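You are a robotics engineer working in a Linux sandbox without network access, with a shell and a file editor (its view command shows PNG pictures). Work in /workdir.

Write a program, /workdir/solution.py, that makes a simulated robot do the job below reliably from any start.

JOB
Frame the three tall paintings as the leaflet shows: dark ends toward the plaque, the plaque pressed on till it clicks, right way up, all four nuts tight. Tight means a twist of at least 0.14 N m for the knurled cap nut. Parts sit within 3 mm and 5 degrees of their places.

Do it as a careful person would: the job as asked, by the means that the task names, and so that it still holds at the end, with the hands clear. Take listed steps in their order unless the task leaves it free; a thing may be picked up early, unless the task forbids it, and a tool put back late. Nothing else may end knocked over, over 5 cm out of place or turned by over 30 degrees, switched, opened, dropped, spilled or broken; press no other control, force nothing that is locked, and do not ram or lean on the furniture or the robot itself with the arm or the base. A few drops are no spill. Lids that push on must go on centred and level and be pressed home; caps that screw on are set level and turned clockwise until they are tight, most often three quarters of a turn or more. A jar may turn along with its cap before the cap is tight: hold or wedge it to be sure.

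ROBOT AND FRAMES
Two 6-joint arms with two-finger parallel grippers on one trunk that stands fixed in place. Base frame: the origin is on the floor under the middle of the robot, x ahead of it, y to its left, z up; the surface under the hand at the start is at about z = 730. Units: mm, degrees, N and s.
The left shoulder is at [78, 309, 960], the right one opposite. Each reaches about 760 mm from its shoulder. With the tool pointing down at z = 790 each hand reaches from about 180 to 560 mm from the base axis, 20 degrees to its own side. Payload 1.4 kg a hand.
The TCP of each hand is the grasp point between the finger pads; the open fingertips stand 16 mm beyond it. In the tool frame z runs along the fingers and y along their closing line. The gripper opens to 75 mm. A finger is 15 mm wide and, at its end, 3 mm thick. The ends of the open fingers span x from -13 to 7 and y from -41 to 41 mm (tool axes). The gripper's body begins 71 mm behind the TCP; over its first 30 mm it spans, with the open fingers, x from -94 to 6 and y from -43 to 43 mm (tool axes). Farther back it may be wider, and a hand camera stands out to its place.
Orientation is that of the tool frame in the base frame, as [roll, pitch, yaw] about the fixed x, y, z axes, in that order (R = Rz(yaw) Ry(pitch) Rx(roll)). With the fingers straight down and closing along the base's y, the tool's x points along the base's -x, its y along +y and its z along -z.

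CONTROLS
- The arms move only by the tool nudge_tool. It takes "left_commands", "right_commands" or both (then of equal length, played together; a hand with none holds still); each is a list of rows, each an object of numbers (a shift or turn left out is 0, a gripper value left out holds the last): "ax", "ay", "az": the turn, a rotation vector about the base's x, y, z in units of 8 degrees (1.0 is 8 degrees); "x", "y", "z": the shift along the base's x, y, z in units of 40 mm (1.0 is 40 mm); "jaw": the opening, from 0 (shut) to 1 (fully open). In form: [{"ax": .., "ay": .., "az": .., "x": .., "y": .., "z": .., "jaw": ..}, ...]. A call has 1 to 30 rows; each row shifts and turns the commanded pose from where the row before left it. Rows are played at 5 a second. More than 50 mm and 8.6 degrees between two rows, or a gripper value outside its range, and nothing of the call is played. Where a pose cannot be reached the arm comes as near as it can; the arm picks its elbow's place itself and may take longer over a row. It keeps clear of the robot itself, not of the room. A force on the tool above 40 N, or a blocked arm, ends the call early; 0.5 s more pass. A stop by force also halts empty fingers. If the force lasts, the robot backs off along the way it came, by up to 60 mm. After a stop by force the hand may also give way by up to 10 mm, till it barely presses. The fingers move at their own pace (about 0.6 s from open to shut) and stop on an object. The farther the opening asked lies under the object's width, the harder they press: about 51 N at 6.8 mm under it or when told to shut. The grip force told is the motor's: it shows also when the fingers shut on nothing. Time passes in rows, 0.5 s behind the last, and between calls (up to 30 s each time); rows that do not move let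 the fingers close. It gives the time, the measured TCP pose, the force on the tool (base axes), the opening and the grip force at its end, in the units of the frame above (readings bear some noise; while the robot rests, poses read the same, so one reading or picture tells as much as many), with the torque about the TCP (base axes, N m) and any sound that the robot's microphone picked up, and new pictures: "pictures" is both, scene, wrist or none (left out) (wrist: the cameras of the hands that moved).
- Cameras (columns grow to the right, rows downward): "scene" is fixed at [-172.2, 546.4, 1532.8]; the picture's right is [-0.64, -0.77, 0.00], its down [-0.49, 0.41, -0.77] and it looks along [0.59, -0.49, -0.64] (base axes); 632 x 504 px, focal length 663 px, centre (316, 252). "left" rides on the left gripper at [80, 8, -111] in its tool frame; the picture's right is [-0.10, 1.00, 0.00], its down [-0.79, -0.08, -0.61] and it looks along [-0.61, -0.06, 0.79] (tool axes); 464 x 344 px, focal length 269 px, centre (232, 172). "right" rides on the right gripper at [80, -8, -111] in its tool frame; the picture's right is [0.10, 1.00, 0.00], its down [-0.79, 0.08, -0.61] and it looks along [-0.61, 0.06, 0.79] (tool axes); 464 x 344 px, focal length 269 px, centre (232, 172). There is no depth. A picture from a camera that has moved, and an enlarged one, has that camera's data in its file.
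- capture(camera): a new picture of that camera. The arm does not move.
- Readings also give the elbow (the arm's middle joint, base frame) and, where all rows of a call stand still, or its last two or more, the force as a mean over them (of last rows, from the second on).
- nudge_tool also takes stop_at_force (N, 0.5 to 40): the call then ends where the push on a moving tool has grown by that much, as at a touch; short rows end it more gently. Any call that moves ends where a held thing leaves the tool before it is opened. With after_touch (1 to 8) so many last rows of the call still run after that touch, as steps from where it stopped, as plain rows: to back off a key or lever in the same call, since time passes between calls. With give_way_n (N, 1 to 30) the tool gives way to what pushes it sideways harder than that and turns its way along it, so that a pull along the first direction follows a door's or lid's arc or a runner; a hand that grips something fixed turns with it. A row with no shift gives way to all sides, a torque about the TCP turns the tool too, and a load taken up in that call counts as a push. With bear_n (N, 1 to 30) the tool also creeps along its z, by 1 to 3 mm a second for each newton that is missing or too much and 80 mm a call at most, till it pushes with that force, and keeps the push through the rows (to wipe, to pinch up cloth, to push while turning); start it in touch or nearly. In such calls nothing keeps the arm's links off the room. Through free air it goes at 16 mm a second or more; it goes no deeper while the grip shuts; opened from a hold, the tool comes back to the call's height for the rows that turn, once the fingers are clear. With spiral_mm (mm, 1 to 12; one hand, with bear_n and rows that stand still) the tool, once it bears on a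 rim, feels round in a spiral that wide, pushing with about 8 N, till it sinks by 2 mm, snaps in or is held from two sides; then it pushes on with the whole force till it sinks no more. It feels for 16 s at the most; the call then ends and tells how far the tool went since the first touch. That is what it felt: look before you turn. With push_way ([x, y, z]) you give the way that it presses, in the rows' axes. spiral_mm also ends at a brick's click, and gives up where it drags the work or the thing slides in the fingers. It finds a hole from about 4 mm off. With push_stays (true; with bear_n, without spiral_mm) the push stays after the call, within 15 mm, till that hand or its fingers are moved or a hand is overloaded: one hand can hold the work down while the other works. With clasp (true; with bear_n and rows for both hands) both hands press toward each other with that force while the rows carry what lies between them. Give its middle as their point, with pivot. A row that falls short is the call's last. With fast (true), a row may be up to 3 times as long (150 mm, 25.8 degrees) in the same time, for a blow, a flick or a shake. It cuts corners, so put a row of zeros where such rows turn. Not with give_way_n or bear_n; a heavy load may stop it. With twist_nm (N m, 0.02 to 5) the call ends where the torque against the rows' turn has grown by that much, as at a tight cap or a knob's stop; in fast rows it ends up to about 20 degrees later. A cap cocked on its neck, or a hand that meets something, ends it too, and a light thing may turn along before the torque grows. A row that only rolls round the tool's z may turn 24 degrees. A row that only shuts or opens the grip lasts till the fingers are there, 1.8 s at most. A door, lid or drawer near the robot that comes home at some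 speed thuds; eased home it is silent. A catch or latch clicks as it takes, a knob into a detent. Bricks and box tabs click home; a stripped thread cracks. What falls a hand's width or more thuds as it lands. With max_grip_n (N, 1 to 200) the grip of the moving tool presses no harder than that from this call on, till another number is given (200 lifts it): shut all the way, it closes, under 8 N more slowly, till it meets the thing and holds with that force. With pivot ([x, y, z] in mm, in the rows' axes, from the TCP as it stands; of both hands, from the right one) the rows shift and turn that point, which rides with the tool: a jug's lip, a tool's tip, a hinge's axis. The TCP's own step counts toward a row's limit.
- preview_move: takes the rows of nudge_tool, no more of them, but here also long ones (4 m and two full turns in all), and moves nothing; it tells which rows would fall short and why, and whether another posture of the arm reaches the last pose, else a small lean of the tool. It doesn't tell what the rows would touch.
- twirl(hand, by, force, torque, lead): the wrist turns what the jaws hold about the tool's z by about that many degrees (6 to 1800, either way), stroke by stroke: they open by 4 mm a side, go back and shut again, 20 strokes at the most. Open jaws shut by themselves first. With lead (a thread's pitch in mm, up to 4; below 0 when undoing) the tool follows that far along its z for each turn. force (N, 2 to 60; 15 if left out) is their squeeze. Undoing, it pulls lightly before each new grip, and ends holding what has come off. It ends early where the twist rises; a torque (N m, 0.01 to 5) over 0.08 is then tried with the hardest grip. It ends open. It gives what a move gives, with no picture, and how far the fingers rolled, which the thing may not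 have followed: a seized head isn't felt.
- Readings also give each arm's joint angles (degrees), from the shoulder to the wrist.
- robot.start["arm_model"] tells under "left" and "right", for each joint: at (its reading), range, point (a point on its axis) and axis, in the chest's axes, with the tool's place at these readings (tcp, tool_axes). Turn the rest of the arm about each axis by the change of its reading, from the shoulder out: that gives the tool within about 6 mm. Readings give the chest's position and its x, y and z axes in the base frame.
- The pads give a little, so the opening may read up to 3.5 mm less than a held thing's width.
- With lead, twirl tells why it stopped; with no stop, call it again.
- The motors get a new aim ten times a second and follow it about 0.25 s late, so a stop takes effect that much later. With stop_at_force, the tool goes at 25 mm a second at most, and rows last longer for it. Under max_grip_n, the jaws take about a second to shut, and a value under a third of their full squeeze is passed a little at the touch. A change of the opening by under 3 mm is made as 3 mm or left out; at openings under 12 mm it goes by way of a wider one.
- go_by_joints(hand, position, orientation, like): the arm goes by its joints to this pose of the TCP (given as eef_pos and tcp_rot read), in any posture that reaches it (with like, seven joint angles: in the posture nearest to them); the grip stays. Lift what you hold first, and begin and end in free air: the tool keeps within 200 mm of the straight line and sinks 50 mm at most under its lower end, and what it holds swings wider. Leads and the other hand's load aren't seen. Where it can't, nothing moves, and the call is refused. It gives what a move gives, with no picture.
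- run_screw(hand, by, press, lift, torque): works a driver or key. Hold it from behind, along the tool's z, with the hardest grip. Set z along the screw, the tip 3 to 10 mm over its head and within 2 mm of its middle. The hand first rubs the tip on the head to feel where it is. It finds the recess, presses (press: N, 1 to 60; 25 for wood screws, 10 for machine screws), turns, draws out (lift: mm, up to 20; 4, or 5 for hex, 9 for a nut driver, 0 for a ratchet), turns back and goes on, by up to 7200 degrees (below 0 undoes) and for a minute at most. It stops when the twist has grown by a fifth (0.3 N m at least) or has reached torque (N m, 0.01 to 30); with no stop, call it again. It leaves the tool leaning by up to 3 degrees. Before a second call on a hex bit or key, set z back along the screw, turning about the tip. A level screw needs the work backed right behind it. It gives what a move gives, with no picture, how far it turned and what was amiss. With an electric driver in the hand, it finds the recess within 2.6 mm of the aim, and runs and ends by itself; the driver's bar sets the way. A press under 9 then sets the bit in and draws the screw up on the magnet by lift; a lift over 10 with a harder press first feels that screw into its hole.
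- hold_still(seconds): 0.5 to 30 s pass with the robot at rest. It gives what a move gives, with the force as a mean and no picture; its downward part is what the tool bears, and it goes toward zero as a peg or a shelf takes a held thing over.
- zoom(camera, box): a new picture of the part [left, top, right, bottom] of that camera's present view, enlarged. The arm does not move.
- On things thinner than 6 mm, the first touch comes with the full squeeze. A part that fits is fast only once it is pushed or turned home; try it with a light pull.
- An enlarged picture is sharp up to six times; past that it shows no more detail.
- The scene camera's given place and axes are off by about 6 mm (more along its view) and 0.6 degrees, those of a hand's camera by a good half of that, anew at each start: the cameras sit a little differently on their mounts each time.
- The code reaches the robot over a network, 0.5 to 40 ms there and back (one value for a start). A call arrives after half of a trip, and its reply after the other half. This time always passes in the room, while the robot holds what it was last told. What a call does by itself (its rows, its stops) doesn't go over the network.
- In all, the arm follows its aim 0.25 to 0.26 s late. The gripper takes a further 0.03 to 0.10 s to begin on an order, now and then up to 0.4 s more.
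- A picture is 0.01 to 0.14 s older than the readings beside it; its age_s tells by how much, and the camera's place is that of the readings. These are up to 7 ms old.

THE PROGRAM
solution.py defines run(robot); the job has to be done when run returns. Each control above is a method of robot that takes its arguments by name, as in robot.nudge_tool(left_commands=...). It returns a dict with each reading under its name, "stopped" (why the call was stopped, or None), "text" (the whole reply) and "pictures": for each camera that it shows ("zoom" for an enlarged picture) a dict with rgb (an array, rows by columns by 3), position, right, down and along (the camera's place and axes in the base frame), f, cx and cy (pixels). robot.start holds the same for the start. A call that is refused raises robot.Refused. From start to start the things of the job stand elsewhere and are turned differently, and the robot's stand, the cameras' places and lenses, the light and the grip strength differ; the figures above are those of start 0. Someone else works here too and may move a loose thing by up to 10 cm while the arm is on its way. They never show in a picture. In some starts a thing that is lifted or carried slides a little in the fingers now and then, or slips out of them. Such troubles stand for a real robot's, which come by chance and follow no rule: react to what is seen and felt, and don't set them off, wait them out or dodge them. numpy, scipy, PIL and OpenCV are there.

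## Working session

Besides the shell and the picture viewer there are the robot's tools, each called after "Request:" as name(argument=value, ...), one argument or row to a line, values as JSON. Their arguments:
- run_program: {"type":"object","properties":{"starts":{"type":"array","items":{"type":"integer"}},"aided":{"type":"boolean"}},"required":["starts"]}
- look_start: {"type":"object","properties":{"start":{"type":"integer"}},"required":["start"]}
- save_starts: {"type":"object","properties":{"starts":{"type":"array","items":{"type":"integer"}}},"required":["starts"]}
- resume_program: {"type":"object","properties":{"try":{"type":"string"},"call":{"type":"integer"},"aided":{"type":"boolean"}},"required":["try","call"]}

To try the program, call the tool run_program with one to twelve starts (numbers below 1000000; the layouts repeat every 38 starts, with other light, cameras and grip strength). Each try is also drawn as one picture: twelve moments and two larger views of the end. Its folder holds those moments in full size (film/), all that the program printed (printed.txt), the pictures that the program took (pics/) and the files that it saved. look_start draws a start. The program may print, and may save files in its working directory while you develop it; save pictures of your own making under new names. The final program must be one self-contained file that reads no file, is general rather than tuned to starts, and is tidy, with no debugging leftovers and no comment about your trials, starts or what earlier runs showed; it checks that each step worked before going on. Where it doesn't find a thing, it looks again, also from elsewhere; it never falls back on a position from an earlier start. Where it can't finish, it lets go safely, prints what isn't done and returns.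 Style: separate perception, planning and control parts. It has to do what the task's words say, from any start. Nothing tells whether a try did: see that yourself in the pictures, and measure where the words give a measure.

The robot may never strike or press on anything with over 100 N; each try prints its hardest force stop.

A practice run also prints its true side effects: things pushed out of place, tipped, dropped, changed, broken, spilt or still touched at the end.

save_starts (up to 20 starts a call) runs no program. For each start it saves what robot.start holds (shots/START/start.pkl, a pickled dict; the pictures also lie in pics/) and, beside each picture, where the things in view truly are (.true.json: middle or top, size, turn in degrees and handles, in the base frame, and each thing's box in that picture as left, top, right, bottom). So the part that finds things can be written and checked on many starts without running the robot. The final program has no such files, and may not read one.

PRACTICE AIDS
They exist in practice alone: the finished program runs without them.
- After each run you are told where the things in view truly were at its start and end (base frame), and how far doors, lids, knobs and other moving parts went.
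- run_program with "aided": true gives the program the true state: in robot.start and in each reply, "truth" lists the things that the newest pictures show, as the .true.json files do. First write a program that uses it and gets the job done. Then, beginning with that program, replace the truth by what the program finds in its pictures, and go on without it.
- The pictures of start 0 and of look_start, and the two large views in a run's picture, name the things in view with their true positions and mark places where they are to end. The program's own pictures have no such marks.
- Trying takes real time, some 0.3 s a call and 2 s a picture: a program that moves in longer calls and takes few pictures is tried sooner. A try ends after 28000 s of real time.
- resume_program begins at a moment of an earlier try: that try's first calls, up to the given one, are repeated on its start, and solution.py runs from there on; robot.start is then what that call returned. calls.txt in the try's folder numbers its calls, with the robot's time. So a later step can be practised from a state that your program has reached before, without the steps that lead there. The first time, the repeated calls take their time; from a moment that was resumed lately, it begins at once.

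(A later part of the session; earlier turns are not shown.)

```bash
cd /workdir; cat src/a_geom.py src/b_shapes.py
```

```text
import copy
import functools
import itertools
from collections import Counter
from typing import NamedTuple

import cv2
import numpy as np
from scipy.linalg import block_diag
from scipy.spatial.transform import Rotation

# ======================================================================
# Geometry helpers. Poses are 4x4 matrices; lengths in mm, angles in degrees.
# ======================================================================

EX, EY, EZ = np.eye(3)


def unit(v):
    return np.asarray(v, float) / np.linalg.norm(v)


def grid(*axes):
    return np.array(list(itertools.product(*axes)), float)


def wrap(angle, period=360.0):
    return (angle + period / 2) % period - period / 2


def rot(vector):
    """Rotation matrix of a rotation vector."""
    return cv2.Rodrigues(np.radians(np.asarray(vector, float)))[0]


def rotvec(R):
    return Rotation.from_matrix(R).as_rotvec(degrees=True)


def pose(p=(0, 0, 0), R=None):
    T = np.eye(4)
    T[:3, 3] = p
    if R is not None:
        T[:3, :3] = R
    return T


def flat_pose(x, y, z, yaw=0.0):
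    return pose((x, y, z), rot(EZ * yaw))


def inv(T):
    return pose(-T[:3, :3].T @ T[:3, 3], T[:3, :3].T)


def apply(T, points):
    return np.asarray(points, float) @ T[:3, :3].T + T[:3, 3]


def moved(T, step):
    """T shifted by step[:3] and turned about its own origin by step[3:], in the outer axes."""
    return pose(T[:3, 3] + step[:3], rot(step[3:]) @ T[:3, :3])


def step_between(A, B):
    """The step for which moved(A, step) is B."""
    return np.r_[B[:3, 3] - A[:3, 3], rotvec(B[:3, :3] @ A[:3, :3].T)]


def shifted(T, shift):
    return pose(T[:3, 3] + shift, T[:3, :3])


def raised(T, height):
    return shifted(T, EZ * height)


def swung(T, centre, turn):
    """T turned about the upright line through centre."""
    return pose(centre, rot(EZ * turn)) @ shifted(T, -centre)


def yaw_of(T):
    return np.degrees(np.arctan2(T[1, 0], T[0, 0]))


def tilt_of(T):
    return np.degrees(np.arccos(np.clip(T[2, 2], -1, 1)))


# ======================================================================
# Arm kinematics. Joint 1 and joint 6 count anticlockwise seen from above for both arms.
# ======================================================================

BASES = {'left': np.array([60.0, 300.0, 960.0]), 'right': np.array([60.0, -300.0, 960.0])}
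SHOULDER_OUT, UPPER_ARM, WRIST_DROP = 20.0, 264.0, 74.0
FOREARM, FOREARM_BEND = np.hypot(245.0, 60.0), np.degrees(np.arctan2(60.0, 245.0))
WRIST_IN_TOOL = np.array([-44.0, 0.0, -166.3])
TOOL_DOWN = np.diag([-1.0, 1.0, -1.0])
JOINT_LOW = np.array([-100.0, -40.0, 22.0, -84.0, -80.0, -115.0])
JOINT_HIGH = np.array([100.0, 110.0, 170.0, 84.0, 80.0, 115.0])


def joint_axes(hand, q):
    """A point on each joint's axis, the axes, and the TCP's orientation."""
    upper, fore, last = np.radians([q[1], q[1] + q[2] - FOREARM_BEND, q[1] + q[2] + q[3]])
    links = [(0, 0, 0), (SHOULDER_OUT, 0, 0)]
    links += [(length * np.sin(a), 0, length * np.cos(a))
              for length, a in ((UPPER_ARM, upper), (FOREARM, fore), (WRIST_DROP, last))]
    swing = rot(EZ * q[0])
    pitched = swing @ rot(EY * (q[1] + q[2] + q[3] - 180))
    rolled = pitched @ rot(EX * q[4])
    points = BASES[hand] + np.cumsum(links + [(0, 0, 0)], axis=0) @ swing.T
    axes = np.array([EZ, swing[:, 1], swing[:, 1], swing[:, 1], pitched[:, 0], rolled[:, 2]])
    return points, axes, rolled @ rot(EZ * q[5]) @ TOOL_DOWN


def forward(hand, q):
    """Pose of the TCP at the joint angles q."""
    points, _, R = joint_axes(hand, q)
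    return pose(points[5] - R @ WRIST_IN_TOOL, R)


def inverse(hand, T):
    """Joint angles for the TCP pose T (elbow up), or None beyond the arm's length."""
    w = apply(T, WRIST_IN_TOOL) - BASES[hand]
    swing = np.degrees(np.arctan2(w[1], w[0]))
    M = rot(EZ * -swing) @ T[:3, :3] @ TOOL_DOWN
    side = np.degrees(np.arcsin(np.clip(-M[1, 2], -1, 1)))
    last = np.degrees(np.arctan2(M[0, 2], M[2, 2])) + 180
    spin = np.degrees(np.arctan2(M[1, 0], M[1, 1]))
    r = np.hypot(w[0], w[1]) - SHOULDER_OUT - WRIST_DROP * np.sin(np.radians(last))
    z = w[2] - WRIST_DROP * np.cos(np.radians(last))
    c = (r * r + z * z - UPPER_ARM ** 2 - FOREARM ** 2) / (2 * UPPER_ARM * FOREARM)
    if abs(c) > 1:
        return None
    bend = np.arccos(c)
    upper = np.degrees(np.arctan2(r, z) - np.arctan2(FOREARM * np.sin(bend), UPPER_ARM + FOREARM * c))
    elbow = np.degrees(bend) + FOREARM_BEND
    return np.array([swing, upper, elbow, last - upper - elbow, side, spin])


def joint_margin(hand, T):
    """Degrees left to the nearest joint limit; negative where the pose is out of reach."""
    q = inverse(hand, T)
    return -99.0 if q is None else float(np.minimum(q - JOINT_LOW, JOINT_HIGH - q).min())


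def jacobian(hand, q):
    """The TCP's step for one degree of each joint, in columns."""
    points, axes, R = joint_axes(hand, q)
    return np.c_[np.radians(np.cross(axes, points[5] - R @ WRIST_IN_TOOL - points)), axes].T

# ======================================================================
# Shapes of the parts. Each part's origin is the middle of its underside, x along its length.
# ======================================================================


class Shape:
    """Convex solids, which hide what lies behind them, and the edges that show in a picture."""

    def __init__(self, size):
        self.size = np.array(size, float)
        self.normals, self.offsets = np.zeros((0, 8, 3)), np.zeros((0, 8))
        self.points, self.tangents = np.zeros((0, 3)), np.zeros((0, 3))
        self.turned = []

    def solid(self, normals, offsets):
        order = np.arange(8) % len(offsets)
        self.normals = np.concatenate([self.normals, [np.asarray(normals, float)[order]]])
        self.offsets = np.concatenate([self.offsets, [np.asarray(offsets, float)[order]]])

    def box(self, low, high):
        self.solid(np.r_[np.eye(3), -np.eye(3)], np.r_[high, -np.array(low)])

    def line(self, a, b, spacing):
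        a, b = np.array(a, float), np.array(b, float)
        n = max(1, round(np.linalg.norm(b - a) / spacing))
        self.points = np.r_[self.points, a + np.outer((np.arange(n) + 0.5) / n, b - a)]
        self.tangents = np.r_[self.tangents, np.tile(unit(b - a), (n, 1))]

    def loop(self, corners, spacing):
        for a, b in zip(corners, np.roll(corners, -1, axis=0)):
            self.line(a, b, spacing)

    def ring(self, x, y, z, radius, n=10):
        a = np.arange(n) * 2 * np.pi / n
        self.points = np.r_[self.points, np.c_[x + radius * np.cos(a), y + radius * np.sin(a), np.full(n, z)]]
        self.tangents = np.r_[self.tangents, np.c_[-np.sin(a), np.cos(a), np.zeros(n)]]

    def prism(self, outline, width, spacing):
        """Edges of an outline in x and z that is drawn out along y."""
        for y in (-width / 2, width / 2):
            self.loop([(x, y, z) for x, z in outline], spacing)
        for x, z in outline:
            self.line((x, -width / 2, z), (x, width / 2, z), min(spacing, 4))

    def block(self, length, width, height, spacing):
        self.box((-length / 2, -width / 2, 0), (length / 2, width / 2, height))
        self.prism([(-length / 2, 0), (length / 2, 0), (length / 2, height), (-length / 2, height)], width, spacing)

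    def post(self, x, y, low, high, radius, levels):
        """An upright cylinder; its two sides show at so many levels."""
        a = np.arange(6) * np.pi / 3
        normals = np.r_[np.c_[np.cos(a), np.sin(a), np.zeros(6)], [EZ, -EZ]]
        self.solid(normals, np.r_[normals[:6] @ (x, y, 0) + 0.87 * radius, high, -low])
        self.turned += [(x, y, low + (high - low) * (i + 0.5) / levels, radius, 0.0) for i in range(levels)]

    def edges(self, eye):
        """Edge points and their directions as seen from eye (in the shape's frame), hidden ones included."""
        if not self.turned:
            return self.points, self.tangents
        x, y, z, radius, slope = np.array(self.turned).T
        dx, dy = eye[0] - x, eye[1] - y
        c = (radius + slope * (eye[2] - z)) / np.maximum(np.hypot(dx, dy), 1e-6)
        shown = np.abs(c) < 1
        points, tangents = [self.points], [self.tangents]
        for side in (-1, 1):
            a = np.arctan2(dy, dx) + side * np.arccos(np.clip(c, -1, 1))
            points.append(np.c_[x + radius * np.cos(a), y + radius * np.sin(a), z][shown])
            tangents.append(np.c_[slope * np.cos(a), slope * np.sin(a), np.ones(len(a))][shown])
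        return np.concatenate(points), np.concatenate(tangents)

    def hides(self, points, eye, grow=-0.25):
        """Which points (in the shape's frame) have one of the solids between them and eye."""
        normals = self.normals.reshape(-1, 3)
        gap = (self.offsets.ravel() + grow - points @ normals.T).reshape(len(points), -1, 8)
        rate = ((eye - points) @ normals.T).reshape(gap.shape)
        rate[np.abs(rate) < 1e-9] = 1e-9
        t = gap / rate
        enter = np.where(rate < 0, t, 0).max(axis=2)
        leave = np.where(rate > 0, t, 1).min(axis=2)
        return (np.maximum(enter, 0) < leave).any(axis=1)

    def distance(self, points):
        """How far the nearest of the points (in the shape's frame) lies outside the solids, at least."""
        beyond = points @ self.normals.reshape(-1, 3).T - self.offsets.ravel()
        return beyond.reshape(len(points), -1, 8).max(axis=2).min()

    def corners(self):
        return grid((-0.5, 0.5), (-0.5, 0.5), (0, 1)) * self.size


TABLE_Z, TRAY_TOP, BOARD_TOP, PAINTING_TOP = 730.0, 8.0, 10.0, 33.0
COLUMNS, PEG_ROWS, PEG_TOP = (-64, 0, 64), (-25, 45), 20.0
PLAQUE_Y, PIN_TOP = -66.0, 17.0
STUD_X, STUD_Y, STUD_TOP = 110.0, 90.0, 44.0
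NUT_SEAT, THREAD_LENGTH, PITCH = 34.8, 5.6, 1.0


def board_shape():
    shape = Shape((238, 198, BOARD_TOP))
    shape.box((-119, -99, 0), (119, 99, BOARD_TOP))
    shape.prism([(-119, 2), (119, 2), (119, BOARD_TOP), (-119, BOARD_TOP)], 198, 6)
    for x, y in itertools.product(COLUMNS, PEG_ROWS):
        shape.post(x, y, BOARD_TOP, PEG_TOP - 1, 3.0, 3)
        shape.ring(x, y, PEG_TOP - 0.5, 2.6, 8)
    for x, y in itertools.product((-STUD_X, STUD_X), (-STUD_Y, STUD_Y)):
        shape.post(x, y, BOARD_TOP, STUD_TOP - 1, 2.75, 9)
        shape.ring(x, y, STUD_TOP - 0.5, 2.4, 8)
    for x in (-20, 20):
        shape.post(x, PLAQUE_Y, BOARD_TOP, PIN_TOP - 1.5, 2.4, 2)
    for a, b in ((28.3, 5.6), (29.7, 7.0)):
        shape.loop([(x, PLAQUE_Y + y, BOARD_TOP) for x, y in ((-a, -b), (a, -b), (a, b), (-a, b))], 6)
    return shape


def block_shape(size, spacing, holes=()):
    shape = Shape(size)
    shape.block(*size, spacing)
    for x in holes:
        shape.ring(x, 0, size[2], 3.45, 12)
    return shape


def rail_shape(length, tabs_low):
    shape = Shape((length, 18, 24))
    end, lap = length / 2, length / 2 - 18.5
    full, cut = (0, 24) if tabs_low else (24, 0)
    shape.box((-lap, -9, 0), (lap, 9, 24))
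    shape.box((-end, -9, min(full, 12)), (end, 9, max(full, 12)))
    half = [(end, full), (end, 12), (lap, 12), (lap, cut)]
    shape.prism(half + [(-x, z) for x, z in half[::-1]], 18, 5)
    for x in (9 - end, end - 9):
        shape.ring(x, 0, max(full, 12), 3.85, 12)
        shape.ring(x, 0, min(full, 12), 3.85, 12)
    return shape


def nut_shape():
    shape = Shape((19, 19, 16))
    shape.post(0, 0, 0, 11, 9.5, 5)
    shape.ring(0, 0, 0, 9.5, 24)
    shape.ring(0, 0, 0, 3.0, 10)
    shape.ring(0, 0, 11, 9.5, 24)
    for a in np.radians(np.arange(10, 90, 10)):
        shape.turned.append((0, 0, 11 + 5 * np.sin(a), 8.7 * np.cos(a), -8.7 / 5 * np.tan(a)))
    return shape


PAINTING = block_shape((120, 50, 16), 4)
SHAPES = {'board': board_shape(), 'cleat': block_shape((106, 36, 14), 4, (-35, 35)),
          'orange painting': PAINTING, 'pink painting': PAINTING, 'blue painting': PAINTING,
          'plaque': block_shape((60, 16, 14), 3), 'long rail': rail_shape(238, True),
          'short rail': rail_shape(198, False), 'nut': nut_shape()}

# The hand, in its tool frame. A finger's sections: height over the tip, back edge, outer and inner face.
FINGER_TIP, FINGER_FRONT, FULL_OPENING = 16.0, 6.0, 75.0
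FINGER_SECTIONS = np.array([(0, -8.5, 3.2, 0.5), (28, -36.5, 8.2, 1.2), (50, -58.5, 17.5, 2.2), (68, -94.0, 24.0, 2.2),
                            (88, -94.0, 26.0, 2.2)])
PAD = pose((-2, 0, 10))
PALM = grid((-94, 6), (-45, 45), (-64, -101))
HAND_BULK = np.r_[grid(np.linspace(-94, 6, 9), np.linspace(-43, 43, 8), [-71]),
                  grid(np.linspace(-94, 6, 9), (-50, 50), (-101, -150)),
                  grid((66, 78, 90, 102), (-20, -7, 7, 20), (-100, -134))]


def finger_sections(opening):
    """For each of the two fingers, the corners of its sections."""
    return np.array([[[(x, side * (opening / 2 + y), FINGER_TIP - up) for x in (back, FINGER_FRONT) for y in faces]
                      for up, back, *faces in FINGER_SECTIONS] for side in (-1, 1)])


@functools.lru_cache(maxsize=64)
def finger_points(opening):
    """Points all over the two fingers."""
    points = []
    for up in (0, 3, 6, 10, 14, 19, 25, 32, 40, 50, 60, 68):
        back, thick = (np.interp(up, FINGER_SECTIONS[:, 0], FINGER_SECTIONS[:, k]) for k in (1, 2))
        across = np.array([-thick, 0, opening, opening + thick]) - opening / 2
        points.append(grid(np.linspace(back, FINGER_FRONT, 4 + up // 6), across, [FINGER_TIP - up]))
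    return np.concatenate(points)


def open_hand_shape(hand):
    """The outline of the open hand as its own camera sees it."""
    shape = Shape((100, 120, 90))
    shape.box((-94, -43, -101), (-90, 43, -95))
    outline = [(6, 59.8, -45.5), (6, 45.7, -11.5), (6, 40.7, 15.8), (6, 38.0, 15.8), (-8.5, 38.4, 15.8), (-48.5, 41.2, -23.5)]
    for side in (-1, 1):
        corners = np.array(outline) * (1, side, 1)
        for a, b in zip(corners, corners[1:]):
            shape.line(a, b, 2)
    side = 1 if hand == 'left' else -1
    shape.line((6, 5 * side, -64), (6, 22 * side, -64), 2)
    return shape


def camera_in_tool(hand):
    side = 1 if hand == 'left' else -1
    R = rot(EZ * 5.6 * side) @ rot(EY * -37.7) @ rot(EZ * 90)
    return pose(rot(EZ * 5.6 * side) @ (80.8, -0.4 * side, -110.7), R)
```

```bash
cd /workdir; cat src/c_track.py src/d_world.py
```

```text
# ======================================================================
# Perception: fitting a shape's edges to pictures
# ======================================================================


class View:
    """A wrist picture with the arm's state when it was taken. World.aim gives it its camera pose, T."""

    def __init__(self, hand, picture, joints, lag, opening, mount):
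        self.hand, self.joints, self.lag, self.opening = hand, joints, lag, opening
        self.rgb = np.asarray(picture['rgb'], np.float32)
        self.f, self.centre = picture['f'], np.array([picture['cx'], picture['cy']]) - 0.5
        self.size = np.array(self.rgb.shape[1::-1])
        self.mask_hand(mount)

    def mask_hand(self, mount):
        """Marks what the hand hides, given the camera's pose on it."""
        self.T, self.clear = mount, np.ones(self.rgb.shape[:2], np.uint8)
        fingers = finger_sections(self.opening)
        for piece in [PALM] + [finger[k:k + 2].reshape(-1, 3) for finger in fingers for k in range(len(finger) - 1)]:
            cv2.fillConvexPoly(self.clear, cv2.convexHull(self.project(piece)[0].round().astype(np.int32)), 0)
        self.clear = cv2.erode(self.clear, np.ones((int(self.f / 70) | 1,) * 2))

    def project(self, points):
        c = (points - self.T[:3, 3]) @ self.T[:3, :3]
        return self.centre + self.f * c[..., :2] / np.maximum(c[..., 2:], 1.0), c[..., 2]

    def shows(self, points):
        """Which points lie inside the picture and not behind the hand."""
        uv, depth = self.project(points)
        inside = ((uv >= 3) & (uv <= self.size - 4)).all(axis=-1) & (depth > 30)
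        pixel = np.clip(uv, 0, self.size - 1).round().astype(int)
        return inside & (self.clear[pixel[..., 1], pixel[..., 0]] > 0)

    def sample(self, uv, image=None):
        uv = np.asarray(uv, np.float32)
        return cv2.remap(self.rgb if image is None else image, uv[..., 0], uv[..., 1], cv2.INTER_LINEAR,
                         borderMode=cv2.BORDER_REPLICATE)


def edge_candidates(view, uv, normal, reach, keep=4):
    """Offsets (pixels along normal) and strengths of the colour edges near the points uv."""
    steps = np.arange(-reach - 2, reach + 3)
    line = uv[:, None] + steps[:, None] * normal[:, None]
    tangent = (normal @ [[0, 1], [-1, 0]])[:, None]
    strips = [view.sample(line + k * tangent) for k in (-2, -1, 0, 1, 2)]
    profile = sum(strips) / 5
    across = np.linalg.norm(profile[:, 2:] - profile[:, :-2], axis=2) / 2
    along = np.linalg.norm(strips[4] + strips[3] - strips[1] - strips[0], axis=2)[:, 2:-2] / 6
    before, here, after = across[:, :-2], across[:, 1:-1], across[:, 2:]
    floor = 2.0 + 0.035 * np.linalg.norm(profile, axis=2)[:, 2:-2]
    strength = np.where((here > before) & (here >= after), here ** 2 / (here ** 2 + floor ** 2 + 6 * along ** 2), 0)
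    offset = steps[2:-2] + 0.5 * (before - after) / np.minimum(before - 2 * here + after, -1e-6)
    best = np.argsort(-strength, axis=1)[:, :keep]
    return np.take_along_axis(offset, best, 1), np.take_along_axis(strength, best, 1)


def unhidden(view, points, bodies):
    """Which points the view shows past the bodies, a list of (shape, pose)."""
    shown = view.shows(points)
    for shape, T in bodies:
        if shown.any():
            back = inv(T)
            shown[shown] = ~shape.hides(apply(back, points[shown]), apply(back, view.T[:3, 3]))
    return shown


def visible_edges(view, shape, T, others):
    """Pixels and picture normals of the shape's edge points, and how far a step of T moves them along these."""
    points, tangents = shape.edges(apply(inv(T), view.T[:3, 3]))
    points, tangents = apply(T, points), tangents @ T[:3, :3].T
    uv, depth = view.project(points)
    run = view.project(points + 0.1 * tangents)[0] - uv
    length = np.linalg.norm(run, axis=1)
    keep = unhidden(view, points, [(shape, T)] + others) & (length * depth > 0.02 * view.f)
    normal = (run[keep] / length[keep, None]) @ [[0, -1], [1, 0]]
    slope = np.c_[normal, -(normal * (uv[keep] - view.centre)).sum(1) / view.f]
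    gradient = slope * (view.f / depth[keep, None]) @ view.T[:3, :3].T
    return uv[keep], normal, np.c_[gradient, np.radians(np.cross(points[keep] - T[:3, 3], gradient))]


def settle(J, offset, strength, steps, pull, info, widths):
    """Moves each trial step towards the nearest agreement with the edges, through ever narrower tolerances."""
    outer = (J[:, :, None] * J[:, None]).reshape(len(J), 36)
    for width in widths:
        miss = offset[None] - (steps @ J.T)[:, :, None]
        share = strength * np.exp(-0.5 * (miss / width) ** 2)
        total = share.sum(2)
        weight = 0.5 / (total + 0.15) / width ** 2
        H = ((total * weight) @ outer).reshape(-1, 6, 6) + info
        b = ((share * miss).sum(2) * weight) @ J - (steps + pull) @ info
        steps = steps + np.linalg.solve(H, b[..., None])[..., 0]
    miss = offset[None] - (steps @ J.T)[:, :, None]
    return steps, (strength * np.exp(-0.5 * (miss / widths[-1]) ** 2)).max(2), H


class Fit(NamedTuple):
    T: np.ndarray
    cov: np.ndarray
    match: float
    count: int


def fit_edges(views, shape, start, cov, others):
    """The pose near start, within about cov, at which the shape's edges lie on those in the views."""
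    info, T = np.linalg.inv(cov), start
    for stage in range(3):
        edges = [(view, *visible_edges(view, shape, T, others)) for view in views]
        edges = [e for e in edges if len(e[1]) >= 6]
        if not edges:
            return Fit(start, cov, 0.0, 0)
        J = np.concatenate([e[3] for e in edges])
        doubt = np.sqrt(((J @ cov) * J).sum(1).max()) if stage == 0 else 0.0
        reach = int(np.clip(2.5 * doubt, 5, 45))
        found = [edge_candidates(view, uv, normal, reach, 4 if reach < 20 else 6) for view, uv, normal, _ in edges]
        offset, strength = (np.concatenate(part) for part in zip(*found))
        steps, widths = np.zeros((1, 6)), (1.5, 1, 1)
        if doubt > 1:
            trials = np.random.default_rng(0).multivariate_normal(np.zeros(6), cov, int(min(8 * doubt, 100)))
            steps, widths = np.r_[steps, trials], np.geomspace(np.clip(doubt / 2, 1.5, 6), 1.3, 8)
            few = slice(None, None, len(J) // 250 + 1)
            J, offset, strength = J[few], offset[few], strength[few]
        pull = step_between(start, T)
        steps, match, H = settle(J, offset, strength, steps, pull, info, widths)
        best = (match.sum(1) - 0.5 * (((steps + pull) @ info) * (steps + pull)).sum(1)).argmax()
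        T = moved(T, steps[best])
    return Fit(T, np.linalg.inv(H[best]), float(match[best].mean()), len(J))


# ======================================================================
# Perception: one Kalman filter over the errors of both arms and the poses of all things
# ======================================================================

# A joint's error has four causes: a fixed offset, sag under the hand's weight, give under the motor's torque and a
# rest that is new at each pose. Usual values and spreads, in degrees:
JOINT_ERRORS = np.array([(0, 0.4, 0, 0, 0, 0), (0, 0, 0.15, 0.5, 0.1, 0),
                         (-0.29, -0.07, -0.04, -0.1, -0.25, -0.14), (0, 0, 0, 0, 0, 0)])
JOINT_SPREAD = np.array([(1.2, 2, 2.8, 2.8, 2, 3), (0.01, 0.2, 0.25, 0.4, 0.3, 0.01),
                         (0.12, 0.04, 0.08, 0.07, 0.1, 0.07), (0.08, 0.07, 0.07, 0.1, 0.1, 0.1)])
STAND_TILT = {'left': (0.27, -0.7, 0), 'right': (-0.27, -0.7, 0)}
STAND_SPREAD = np.array([4.0, 3.0, 2.5, 0.25, 0.35, 0.01])
MOUNT_SPREAD = np.array([3.0, 3.0, 3.0, 0.3, 0.3, 0.3])


def lever(F, T):
    """Takes a step of the pose F into the step of the pose T that is fixed to it."""
    G = np.eye(6)
    G[:3, 3:] = np.radians(np.cross(np.eye(3), T[:3, 3] - F[:3, 3]).T)
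    return G


def both(R):
    return np.kron(np.eye(2), R)


class Frame:
    """A pose that hangs on a parent: a hand, the board or, for None, the room."""

    def __init__(self, parent, local, columns):
        self.parent, self.local, self.columns = parent, local, columns

    def locate(self, n):
        F, G = self.parent.locate(n) if self.parent else (np.eye(4), np.zeros((6, n)))
        T = F @ self.local
        G = lever(F, T) @ G
        G[:, self.columns] += both(F[:3, :3])
        return T, G

    @property
    def T(self):
        return self.parent.T @ self.local if self.parent else self.local

    def correct(self, change):
        self.local = moved(self.local, change)


class Thing(Frame):
    def __init__(self, kind, local, columns):
        super().__init__(None, local, columns)
        self.kind = kind

    @property
    def shape(self):
        return SHAPES[self.kind]

    @property
    def middle(self):
        return apply(self.T, EZ * self.shape.size[2] / 2)

    def doubt(self, spread, about=None):
        """The covariance of a step of this spread in the thing's own frame, or in the frame about (in its parent's)."""
        about = self.local if about is None else about
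        G = lever(about, self.local) @ both(about[:3, :3])
        return G @ np.diag(np.square(spread)) @ G.T

    def slack(self):
        """The covariance of a move that it may have made unseen: in the fingers, on the board or over the table."""
        spin = self.kind != 'nut'
        if isinstance(self.parent, Tool):
            return self.doubt((2.5, 0.3, 2.5, 0.5, 5, 0.5 * spin), PAD)
        if self.parent:
            return self.doubt((1.5, 1.5, 4, 2, 2, spin))
        return self.doubt((4, 4, 0, 0, 0, 3 * spin), pose(self.middle))


class Tool:
    """Where a hand truly is, given its arm's joint readings and how far these lag behind the command."""

    def __init__(self, hand, stand, columns):
        self.hand, self.stand, self.columns = hand, stand, columns
        self.errors = JOINT_ERRORS.copy()
        self.joints, self.lag = np.zeros(6), np.zeros(6)

    def causes(self, q, lag):
        J = jacobian(self.hand, q)
        weight_at = forward(self.hand, q)[:3, :3] @ (-35, 0, -110)
        load = -(np.degrees(J[2]) + np.cross(J[3:].T, weight_at)[:, 2]) / 100
        return np.array([np.ones(6), load, np.clip(lag, -4, 4), np.ones(6)])

    def footing(self):
        return self.stand.T @ pose(-BASES[self.hand])

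    def true_pose(self, q, lag):
        return self.footing() @ forward(self.hand, q + (self.errors * self.causes(q, lag)).sum(0))

    def rough_reading_for(self, T):
        q = inverse(self.hand, inv(self.footing()) @ T)
        return None if q is None else q - self.errors[0]

    def reading_for(self, T, lag):
        """The joint readings at which the hand truly has the pose T, or None."""
        q = inverse(self.hand, inv(self.footing()) @ T)
        return None if q is None else q - (self.errors * self.causes(q - self.errors[0], lag)).sum(0)

    def locate(self, n):
        F, G = self.stand.locate(n)
        T, causes = self.T, self.causes(self.joints, self.lag)
        J = jacobian(self.hand, self.angles)
        G = lever(F, T) @ G
        G[:, self.columns] = np.hstack([J * cause for cause in causes])
        return T, G

    @property
    def angles(self):
        return self.joints + (self.errors * self.causes(self.joints, self.lag)).sum(0)

    @property
    def T(self):
        return self.true_pose(self.joints, self.lag)

    def correct(self, change):
        self.errors += change.reshape(4, 6)


class World:
    def __init__(self):
        self.cov = np.zeros((0, 0))
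        self.stands = {hand: Frame(None, pose(BASES[hand], rot(STAND_TILT[hand])), self.allot(STAND_SPREAD))
                       for hand in BASES}
        self.tools = {hand: Tool(hand, stand, self.allot(JOINT_SPREAD.ravel())) for hand, stand in self.stands.items()}
        self.cameras = {hand: Frame(tool, camera_in_tool(hand), self.allot(MOUNT_SPREAD))
                        for hand, tool in self.tools.items()}
        self.things, self.fixtures, self.casts = [], {}, {}
        self.board = self.add('board', flat_pose(0, 0, 0), np.ones(6))

    def allot(self, spread):
        n = len(self.cov)
        self.cov = block_diag(self.cov, np.diag(np.square(spread)))
        return np.arange(n, len(self.cov))

    def forget(self, columns, cov):
        self.cov[columns], self.cov[:, columns] = 0, 0
        self.cov[np.ix_(columns, columns)] = cov

    def add(self, kind, T, spread):
        thing = Thing(kind, T, self.allot(spread))
        self.put(thing, None, T, spread)
        self.things.append(thing)
        return thing

    def loose_parts(self):
        return [thing for thing in self.things[1:] if thing.parent is None]

    def put(self, thing, parent, local, spread, about=None):
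        """Hangs thing on parent, with that doubt about its pose there."""
        thing.parent, thing.local = parent, local
        self.forget(thing.columns, thing.doubt(spread, about))

    def loosen(self, thing, cov):
        self.cov[np.ix_(thing.columns, thing.columns)] += cov

    def bodies(self, but=None):
        return [(thing.shape, thing.T) for thing in self.things if thing is not but]

    def fit_mount(self, views):
        """Finds the camera's place on a hand from the open fingers, which alone stay sharp in the mean of its views."""
        hand, camera = views[0].hand, self.cameras[views[0].hand]
        mean = copy.copy(views[0])
        mean.rgb, mean.T = np.mean([view.rgb for view in views], axis=0), camera_in_tool(hand)
        mean.clear = np.ones_like(mean.clear)
        G = lever(mean.T, np.eye(4))
        fit = fit_edges([mean], open_hand_shape(hand), np.eye(4), G @ np.diag(MOUNT_SPREAD ** 2) @ G.T, [])
        if fit.match > 0.55:
            camera.local = inv(fit.T) @ mean.T
            G = np.linalg.inv(G)
            self.forget(camera.columns, G @ (fit.cov + np.diag([0.3, 0.15, 0.3, 0.1, 0.1, 0.1]) ** 2) @ G.T)
            for view in views:
                view.mask_hand(camera.local)

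    def aim(self, view):
        tool = self.tools[view.hand]
        tool.errors[3] = 0
        view.T = tool.true_pose(view.joints, view.lag) @ self.cameras[view.hand].local
        return view

    def enter(self, view):
        """Makes view the one that the next observations come from."""
        tool = self.tools[view.hand]
        tool.joints, tool.lag, tool.errors[3] = view.joints, view.lag, 0
        self.forget(tool.columns[18:], np.diag(JOINT_SPREAD[3] ** 2))
        self.cov[tool.columns[:6], tool.columns[:6]] += 0.01 ** 2

    def observe(self, view, thing, least=0.45, restless=False):
        """Fits thing, which may have moved if restless, in the entered view. A good match corrects the filter."""
        n = len(self.cov)
        view.T, eye = self.cameras[view.hand].locate(n)
        T, G = thing.locate(n)
        G = G - lever(view.T, T) @ eye
        turn = np.degrees(0.25 / thing.shape.size[0])
        doubt = G @ self.cov @ G.T + np.diag(np.square([0.12, 0.12, 0.3, 2 * turn, 2 * turn, turn]))
        fit = fit_edges([view], thing.shape, T, doubt, self.bodies(thing))
        if restless and fit.match < 0.8 and fit.count >= 20:
            wider = doubt + G[:, thing.columns] @ thing.slack() @ G[:, thing.columns].T
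            other = fit_edges([view], thing.shape, T, wider, self.bodies(thing))
            if other.match > max(fit.match + 0.05 + 5 / fit.count, least) and other.count > 0.7 * fit.count:
                note('   jumped', thing.kind, fit.match, other.match, step_between(T, other.T))
                self.loosen(thing, thing.slack())
                fit, doubt = other, wider
        if fit.match >= least and fit.count >= 12:
            gain = self.cov @ G.T @ np.linalg.inv(doubt)
            self.cov = self.cov - gain @ (doubt - fit.cov) @ gain.T
            self.cov = (self.cov + self.cov.T) / 2
            change = gain @ step_between(T, fit.T)
            for part in [*self.stands.values(), *self.tools.values(), *self.cameras.values(), *self.things]:
                part.correct(change[part.columns])
        return fit

    def absorb(self, views, things, **options):
        """Observes the things in all views. Returns how well each one matched, None where it hardly showed."""
        present = [(tool, tool.joints, tool.lag) for tool in self.tools.values()]
        sums = np.zeros((len(things), 2))
        for view in views:
            self.enter(view)
            for total, thing in zip(sums, things):
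                fit = self.observe(view, thing, **options)
                total += fit.match * fit.count, fit.count
        for tool, joints, lag in present:
            tool.joints, tool.lag = joints, lag
        return [matched / count if count >= 20 else None for matched, count in sums]
```

```bash
cd /workdir; cat src/e_find.py
```

```text
# ======================================================================
# Perception: finding things by colour and size on a map of the table
# ======================================================================

MAP_STEP = 2.0
MAP_X, MAP_Y = np.meshgrid(np.arange(170, 800, MAP_STEP), np.arange(-680, 680, MAP_STEP), indexing='ij')
IN_REACH = np.hypot(MAP_X - 60, np.abs(MAP_Y) - 300) < 650

# Hue and its tolerance (degrees), least and most saturation, least texture; all on logarithms of the colours.
COLOURS = {'cleat': (59, 10, 0.25, 0.7, 0), 'orange painting': (60, 20, 0.15, 2, 0.04),
           'pink painting': (-30, 15, 0.15, 3, 0.03), 'blue painting': (-146, 20, 0.12, 2, 0.06),
           'dark end': (-98, 22, 0.08, 1, 0), 'rail': (37, 11, 0.17, 0.65, 0),
           'plaque': (75, 8, 0.55, 2, 0.06), 'nut': (77, 10, 0.3, 3, 0.25), 'rag': (85, 20, 0.5, 9, 0), 'mat': (-137, 15, 0.2, 0.6, 0),
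           'green tray': (142, 22, 0.18, 0.6, 0), 'yellow tray': (66, 10, 0.25, 0.5, 0)}
USUAL_SPREAD = (1.5, 1.5, 1.5, 0.5, 0.5, 1)
FOUND_SPREAD = {'nut': (1.5, 1.5, 1.5, 2, 2, 0.1), 'rail': (1.5, 1.5, 1.5, 2, 0.5, 0.5)}
LEAST_MATCH = {'nut': 0.33}
RESTING_SPREAD = {'nut': (3, 3, 4, 3, 3, 0.1),
                  'long rail': (5, 3, 4, 7, 1.5, 2), 'short rail': (5, 3, 4, 7, 1.5, 2)}


def soft_step(x, width):
    return np.clip(0.5 + x / width, 0, 1)


def family(kind):
    return 'rail' if kind.endswith('rail') else kind


class TableMap:
    """The views laid together, from above, on a level plane."""

    def __init__(self, views, height, casts):
        points = np.dstack([MAP_X, MAP_Y, np.full_like(MAP_X, TABLE_Z + height)])
        total, weights = 0, 1e-9
        for view in views:
            logs = np.log(view.rgb + 8) - np.float32(casts.get(view.hand, 0))
            grey = logs.mean(2)
            texture = np.sqrt(np.maximum(cv2.blur(grey * grey, (7, 7)) - cv2.blur(grey, (7, 7)) ** 2, 0))
            ray = points - view.T[:3, 3]
            weight = view.shows(points) * (ray[..., 2] ** 2 / (ray ** 2).sum(2)) ** 6
            total = total + view.sample(view.project(points)[0], np.dstack([logs, texture])) * weight[..., None]
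            weights = weights + weight
        red, green, blue, self.texture = np.moveaxis(total / weights[..., None], 2, 0)
        self.hue = np.degrees(np.arctan2(green - blue, red - green))
        self.saturation, self.light = np.hypot(green - blue, red - green), (red + green + blue) / 3
        self.seen = weights > 1e-4

    def likeness(self, name):
        if name == 'board':
            return self.seen * soft_step(0.25 - self.saturation, 0.1) * soft_step(4.9 - self.light, 0.3) * (1 - self.likeness('mat'))
        hue, tolerance, least, most, texture = COLOURS[name]
        like = (soft_step(tolerance - np.abs(wrap(self.hue - hue)), tolerance / 2) * self.seen
                * soft_step(np.minimum(self.saturation - least, most - self.saturation), 0.1)
                * soft_step(self.texture - texture + 0.02, 0.04))
        if name == 'nut':
            rag = cv2.morphologyEx(np.uint8(self.likeness('rag') > 0.5), cv2.MORPH_OPEN, np.ones((16, 16)))
            return like * (1 - cv2.dilate(rag, np.ones((31, 31))))
        return np.maximum(like, self.likeness('dark end')) if name.endswith('painting') else like


def footprint(shape, T, grow=0.0):
    """The cells of the map that lie under a shape."""
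    corners = apply(T, shape.corners() + grow * np.sign(shape.corners()) * (1, 1, 0))[:, :2]
    cells = ((corners - (MAP_X[0, 0], MAP_Y[0, 0])) / MAP_STEP)[:, ::-1].round().astype(np.int32)
    return cv2.fillConvexPoly(np.zeros(MAP_X.shape, np.uint8), cv2.convexHull(cells), 1) > 0


def best_rectangles(likeness, length, width, count):
    """Places (score, x, y, yaw) of rectangles that are full of the likeness and have none around them."""
    side = int(np.hypot(*likeness.shape)) + 1
    middle = np.array(likeness.shape[::-1]) / 2
    inner = (int(width / MAP_STEP) | 1, int(length / MAP_STEP) | 1)
    outer = (inner[0] + 8, inner[1] + 8)
    best, yaws = np.zeros(likeness.shape, np.float32), np.zeros(likeness.shape)
    for yaw in np.arange(0, 180, np.clip(700 / length, 3, 10) if length != width else 180):
        M = cv2.getRotationMatrix2D(tuple(middle), -yaw, 1)
        M[:, 2] += side / 2 - middle
        turned = cv2.warpAffine(np.float32(likeness), M, (side, side))
        inside, whole = cv2.blur(turned, inner), cv2.blur(turned, outer)
        around = (whole * np.prod(outer) - inside * np.prod(inner)) / (np.prod(outer) - np.prod(inner))
        score = cv2.warpAffine(inside - around, M, likeness.shape[::-1], flags=cv2.INTER_LINEAR | cv2.WARP_INVERSE_MAP)
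        yaws[score > best] = yaw
        best = np.maximum(best, score)
    found = []
    while len(found) < count and best.max() > 0.2:
        cell = np.unravel_index(best.argmax(), best.shape)
        found.append((float(best[cell]), MAP_X[cell], MAP_Y[cell], yaws[cell]))
        best[footprint(Shape((length, width, 1)), flat_pose(*found[-1][1:3], 0, yaws[cell]), 4)] = 0
    return found


def resting_poses(kind, x, y, yaw, ground):
    """The ways in which a thing may lie with its middle about over x, y: its pose and the spread of that."""
    size = SHAPES[kind].size
    spread = np.array(RESTING_SPREAD.get(kind, (3, 3, 4, 0.7, 1, 3)), float)
    ways = [(rot(EZ * yaw), size[2], spread)]
    if family(kind) == 'rail':
        ways += [(rot(EZ * yaw) @ rot(EX * roll), size[2 if roll == 180 else 1], spread) for roll in (90, -90, 180)]
    if kind == 'nut':
        ways += [(rot(EZ * a) @ rot(EY * tilt), size[0], spread + (0, 0, 0, 9, 9, 0))
                 for tilt in (30, 90) for a in range(0, 360, 45)]
    return [(pose((x, y, TABLE_Z + ground + height / 2) - R[:, 2] * size[2] / 2, R), spread) for R, height, spread in ways]


def best_views(views, shape, T, count):
    """The views that show most of a shape, and largest."""
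    def worth(view):
        return view.shows(apply(T, shape.points)).mean() / np.linalg.norm(view.T[:3, 3] - T[:3, 3])
    return [view for view in sorted(views, key=worth, reverse=True)[:count] if worth(view) > 0]


def dark_end_first(views, T):
    """A painting's pose, turned so that its dark end lies at its negative x."""
    patch = grid(range(34, 58, 4), range(-20, 21, 5), [16])
    votes = 0
    for view in views:
        ends = [apply(T, patch * (side, 1, 1)) for side in (-1, 1)]
        if min(view.shows(end).mean() for end in ends) > 0.3:
            low, high = (np.log(view.sample(view.project(end[view.shows(end)])[0][None]).max(2) + 8).mean() for end in ends)
            votes += high - low
    return T if votes >= 0 else T @ flat_pose(0, 0, 0, 180)


def reading_way(view, T):
    """Positive where the plaque's title reads along its x, negative where against it: the gap between its words tells."""
    xs, ys = np.arange(-28, 28, 0.25), np.arange(-1.5, 1.6, 0.5)
    uv = view.project(apply(T, grid(xs, ys, [14])))[0].reshape(len(xs), len(ys), 2)
    light = np.log(view.sample(uv).max(2) + 8)
    ink = (cv2.morphologyEx(light, cv2.MORPH_CLOSE, np.ones((21, 1), np.uint8)) - light).mean(1)
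    first, last = xs[ink >= 0.4 * np.percentile(ink, 95)][[0, -1]]
    if last - first < 44:
        return 0.0
    before, after = (ink[np.abs((xs - first) / (last - first) - share) < 0.035].mean() for share in (0.33, 0.67))
    return (before - after) / (before + after + 0.02)


def identify(views, kind, place, others, ground):
    """The way of lying, at a place on the map, that agrees best with the views."""
    ways = resting_poses(kind, *place, ground)
    chosen = best_views(views, SHAPES[kind], ways[0][0], 4)
    fits = []
    for T, spread in ways:
        turn = both(T[:3, :3])
        fit = fit_edges(chosen, SHAPES[kind], T, turn @ np.diag(spread ** 2) @ turn.T, others)
        fits.append(fit._replace(match=fit.match - 0.03 * (tilt_of(T) > 1) - 0.07 * (tilt_of(T) > 150)))
    fit = max(fits, key=lambda fit: fit.match)
    return fit._replace(T=dark_end_first(views, fit.T)) if kind.endswith('painting') else fit


def find_parts(world, views, wanted, area=True, ground=TRAY_TOP / 2):
    """Adds to the world those of the wanted kinds that lie in that area of the map, on something about so high."""
    wanted = list(wanted)
    for name in ('pink painting', 'orange painting', 'blue painting', 'cleat', 'rail', 'plaque', 'nut'):
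        kinds = sorted({kind for kind in wanted if family(kind) == name})
        if not kinds:
            continue
        height = ground + 4 + 0.7 * SHAPES[kinds[0]].size[2] - 3 * (name == 'nut')
        likeness = TableMap([world.aim(view) for view in views], height, world.casts).likeness(name) * (area & IN_REACH)
        for thing in world.things[1:]:
            if thing.parent is None or ground < PAINTING_TOP or family(thing.kind) == name:
                likeness[footprint(thing.shape, thing.T, 1)] = 0
        options, found = [], []
        for kind in kinds:
            length, width = SHAPES[kind].size[:2]
            for score, *place in best_rectangles(likeness, length, width, sum(k in kinds for k in wanted) + 2):
                fit = identify(views, kind, place, world.bodies(), ground + 1)
                options.append((score + 2 * fit.match + length / 400, kind, fit))
        for _, kind, fit in sorted(options, key=lambda option: -option[0]):
            cells = footprint(SHAPES[kind], fit.T, -2)
            if kind in wanted and fit.match > LEAST_MATCH.get(kind, 0.45) and likeness[cells].mean() > 0.25:
                wanted.remove(kind)
                found.append(world.add(kind, fit.T, FOUND_SPREAD.get(name, USUAL_SPREAD)))
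                likeness[cells] = 0
        world.absorb(views, found)


def find_fixtures(world, views):
    """Finds the mat and the trays by their colours. The leaflet stands at the far end of the mat."""
    table = TableMap([world.aim(view) for view in views], TRAY_TOP, world.casts)
    covered = np.any([footprint(thing.shape, thing.T, 8) for thing in world.things], axis=0)
    for name, height in (('mat', 0), ('green tray', TRAY_TOP), ('yellow tray', TRAY_TOP)):
        cells = cv2.morphologyEx(np.uint8((table.likeness(name) > 0.5) & ~covered), cv2.MORPH_OPEN, np.ones((3, 3)))
        count, labels = cv2.connectedComponents(cv2.dilate(cells, np.ones((21, 21), np.uint8)))
        if count < 2:
            return False
        cells = (cells > 0) & (labels == np.bincount(labels[cells > 0]).argmax())
        (x, y), size, yaw = cv2.minAreaRect(np.float32(np.c_[MAP_X[cells], MAP_Y[cells]]))
        world.fixtures[name] = block_shape((*np.subtract(size, height), height + 1), 1000), flat_pose(x, y, TABLE_Z - 1, yaw)
    shape, T = world.fixtures['mat']
    near = pose((apply(T, shape.corners())[:, 0].min(), T[1, 3], TABLE_Z))
    world.fixtures['leaflet'] = block_shape((100, 560, 400), 1000), near @ pose((400, 0, -10), rot(EY * 12))
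    return True


def colour_cast(views, board):
    """The colour that a camera gives to the grey board, as logarithms about their mean."""
    points = apply(board.T, grid(range(-100, 101, 10), range(-45, 90, 10), [BOARD_TOP]))
    logs = np.log(np.concatenate([view.sample(view.project(points)[0][None])[0][view.shows(points)] for view in views]) + 8)
    return np.median(logs - logs.mean(1)[:, None], axis=0) if len(logs) else np.zeros(3)


def fit_board(world, views, T):
    """Puts the board near T and calibrates the arms on it. Returns how well it matches the views."""
    world.put(world.board, None, T, (12, 12, 0.15, 0.05, 0.05, 5))
    views = best_views([world.aim(view) for view in views], world.board.shape, T, 12)
    return world.absorb(views, [world.board], least=0.5)[0] or 0


def find_board(world, views):
    """Finds the board, with whatever sits on it. Returns whether it was found."""
    table = TableMap([world.aim(view) for view in views], BOARD_TOP, world.casts)
    names = {family(thing.kind) for thing in world.things if thing is world.board or thing.parent is world.board}
    likeness, trials = np.max([table.likeness(name) for name in names], axis=0), [(0, None)]
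    for _, x, y, yaw in best_rectangles(likeness, *world.board.shape.size[:2], 2):
        for turn in (0, 180, 90, 270):
            T = flat_pose(x, y, TABLE_Z, yaw + turn)
            if len(names) == 1 or abs(wrap(yaw + turn - yaw_of(world.board.T))) < 60:
                trials.append((fit_board(copy.deepcopy(world), views, T), T))
        if max(match for match, _ in trials) > 0.6:
            break
    match, T = max(trials, key=lambda trial: trial[0])
    return match > 0.55 and fit_board(world, views, T) > 0.55
```

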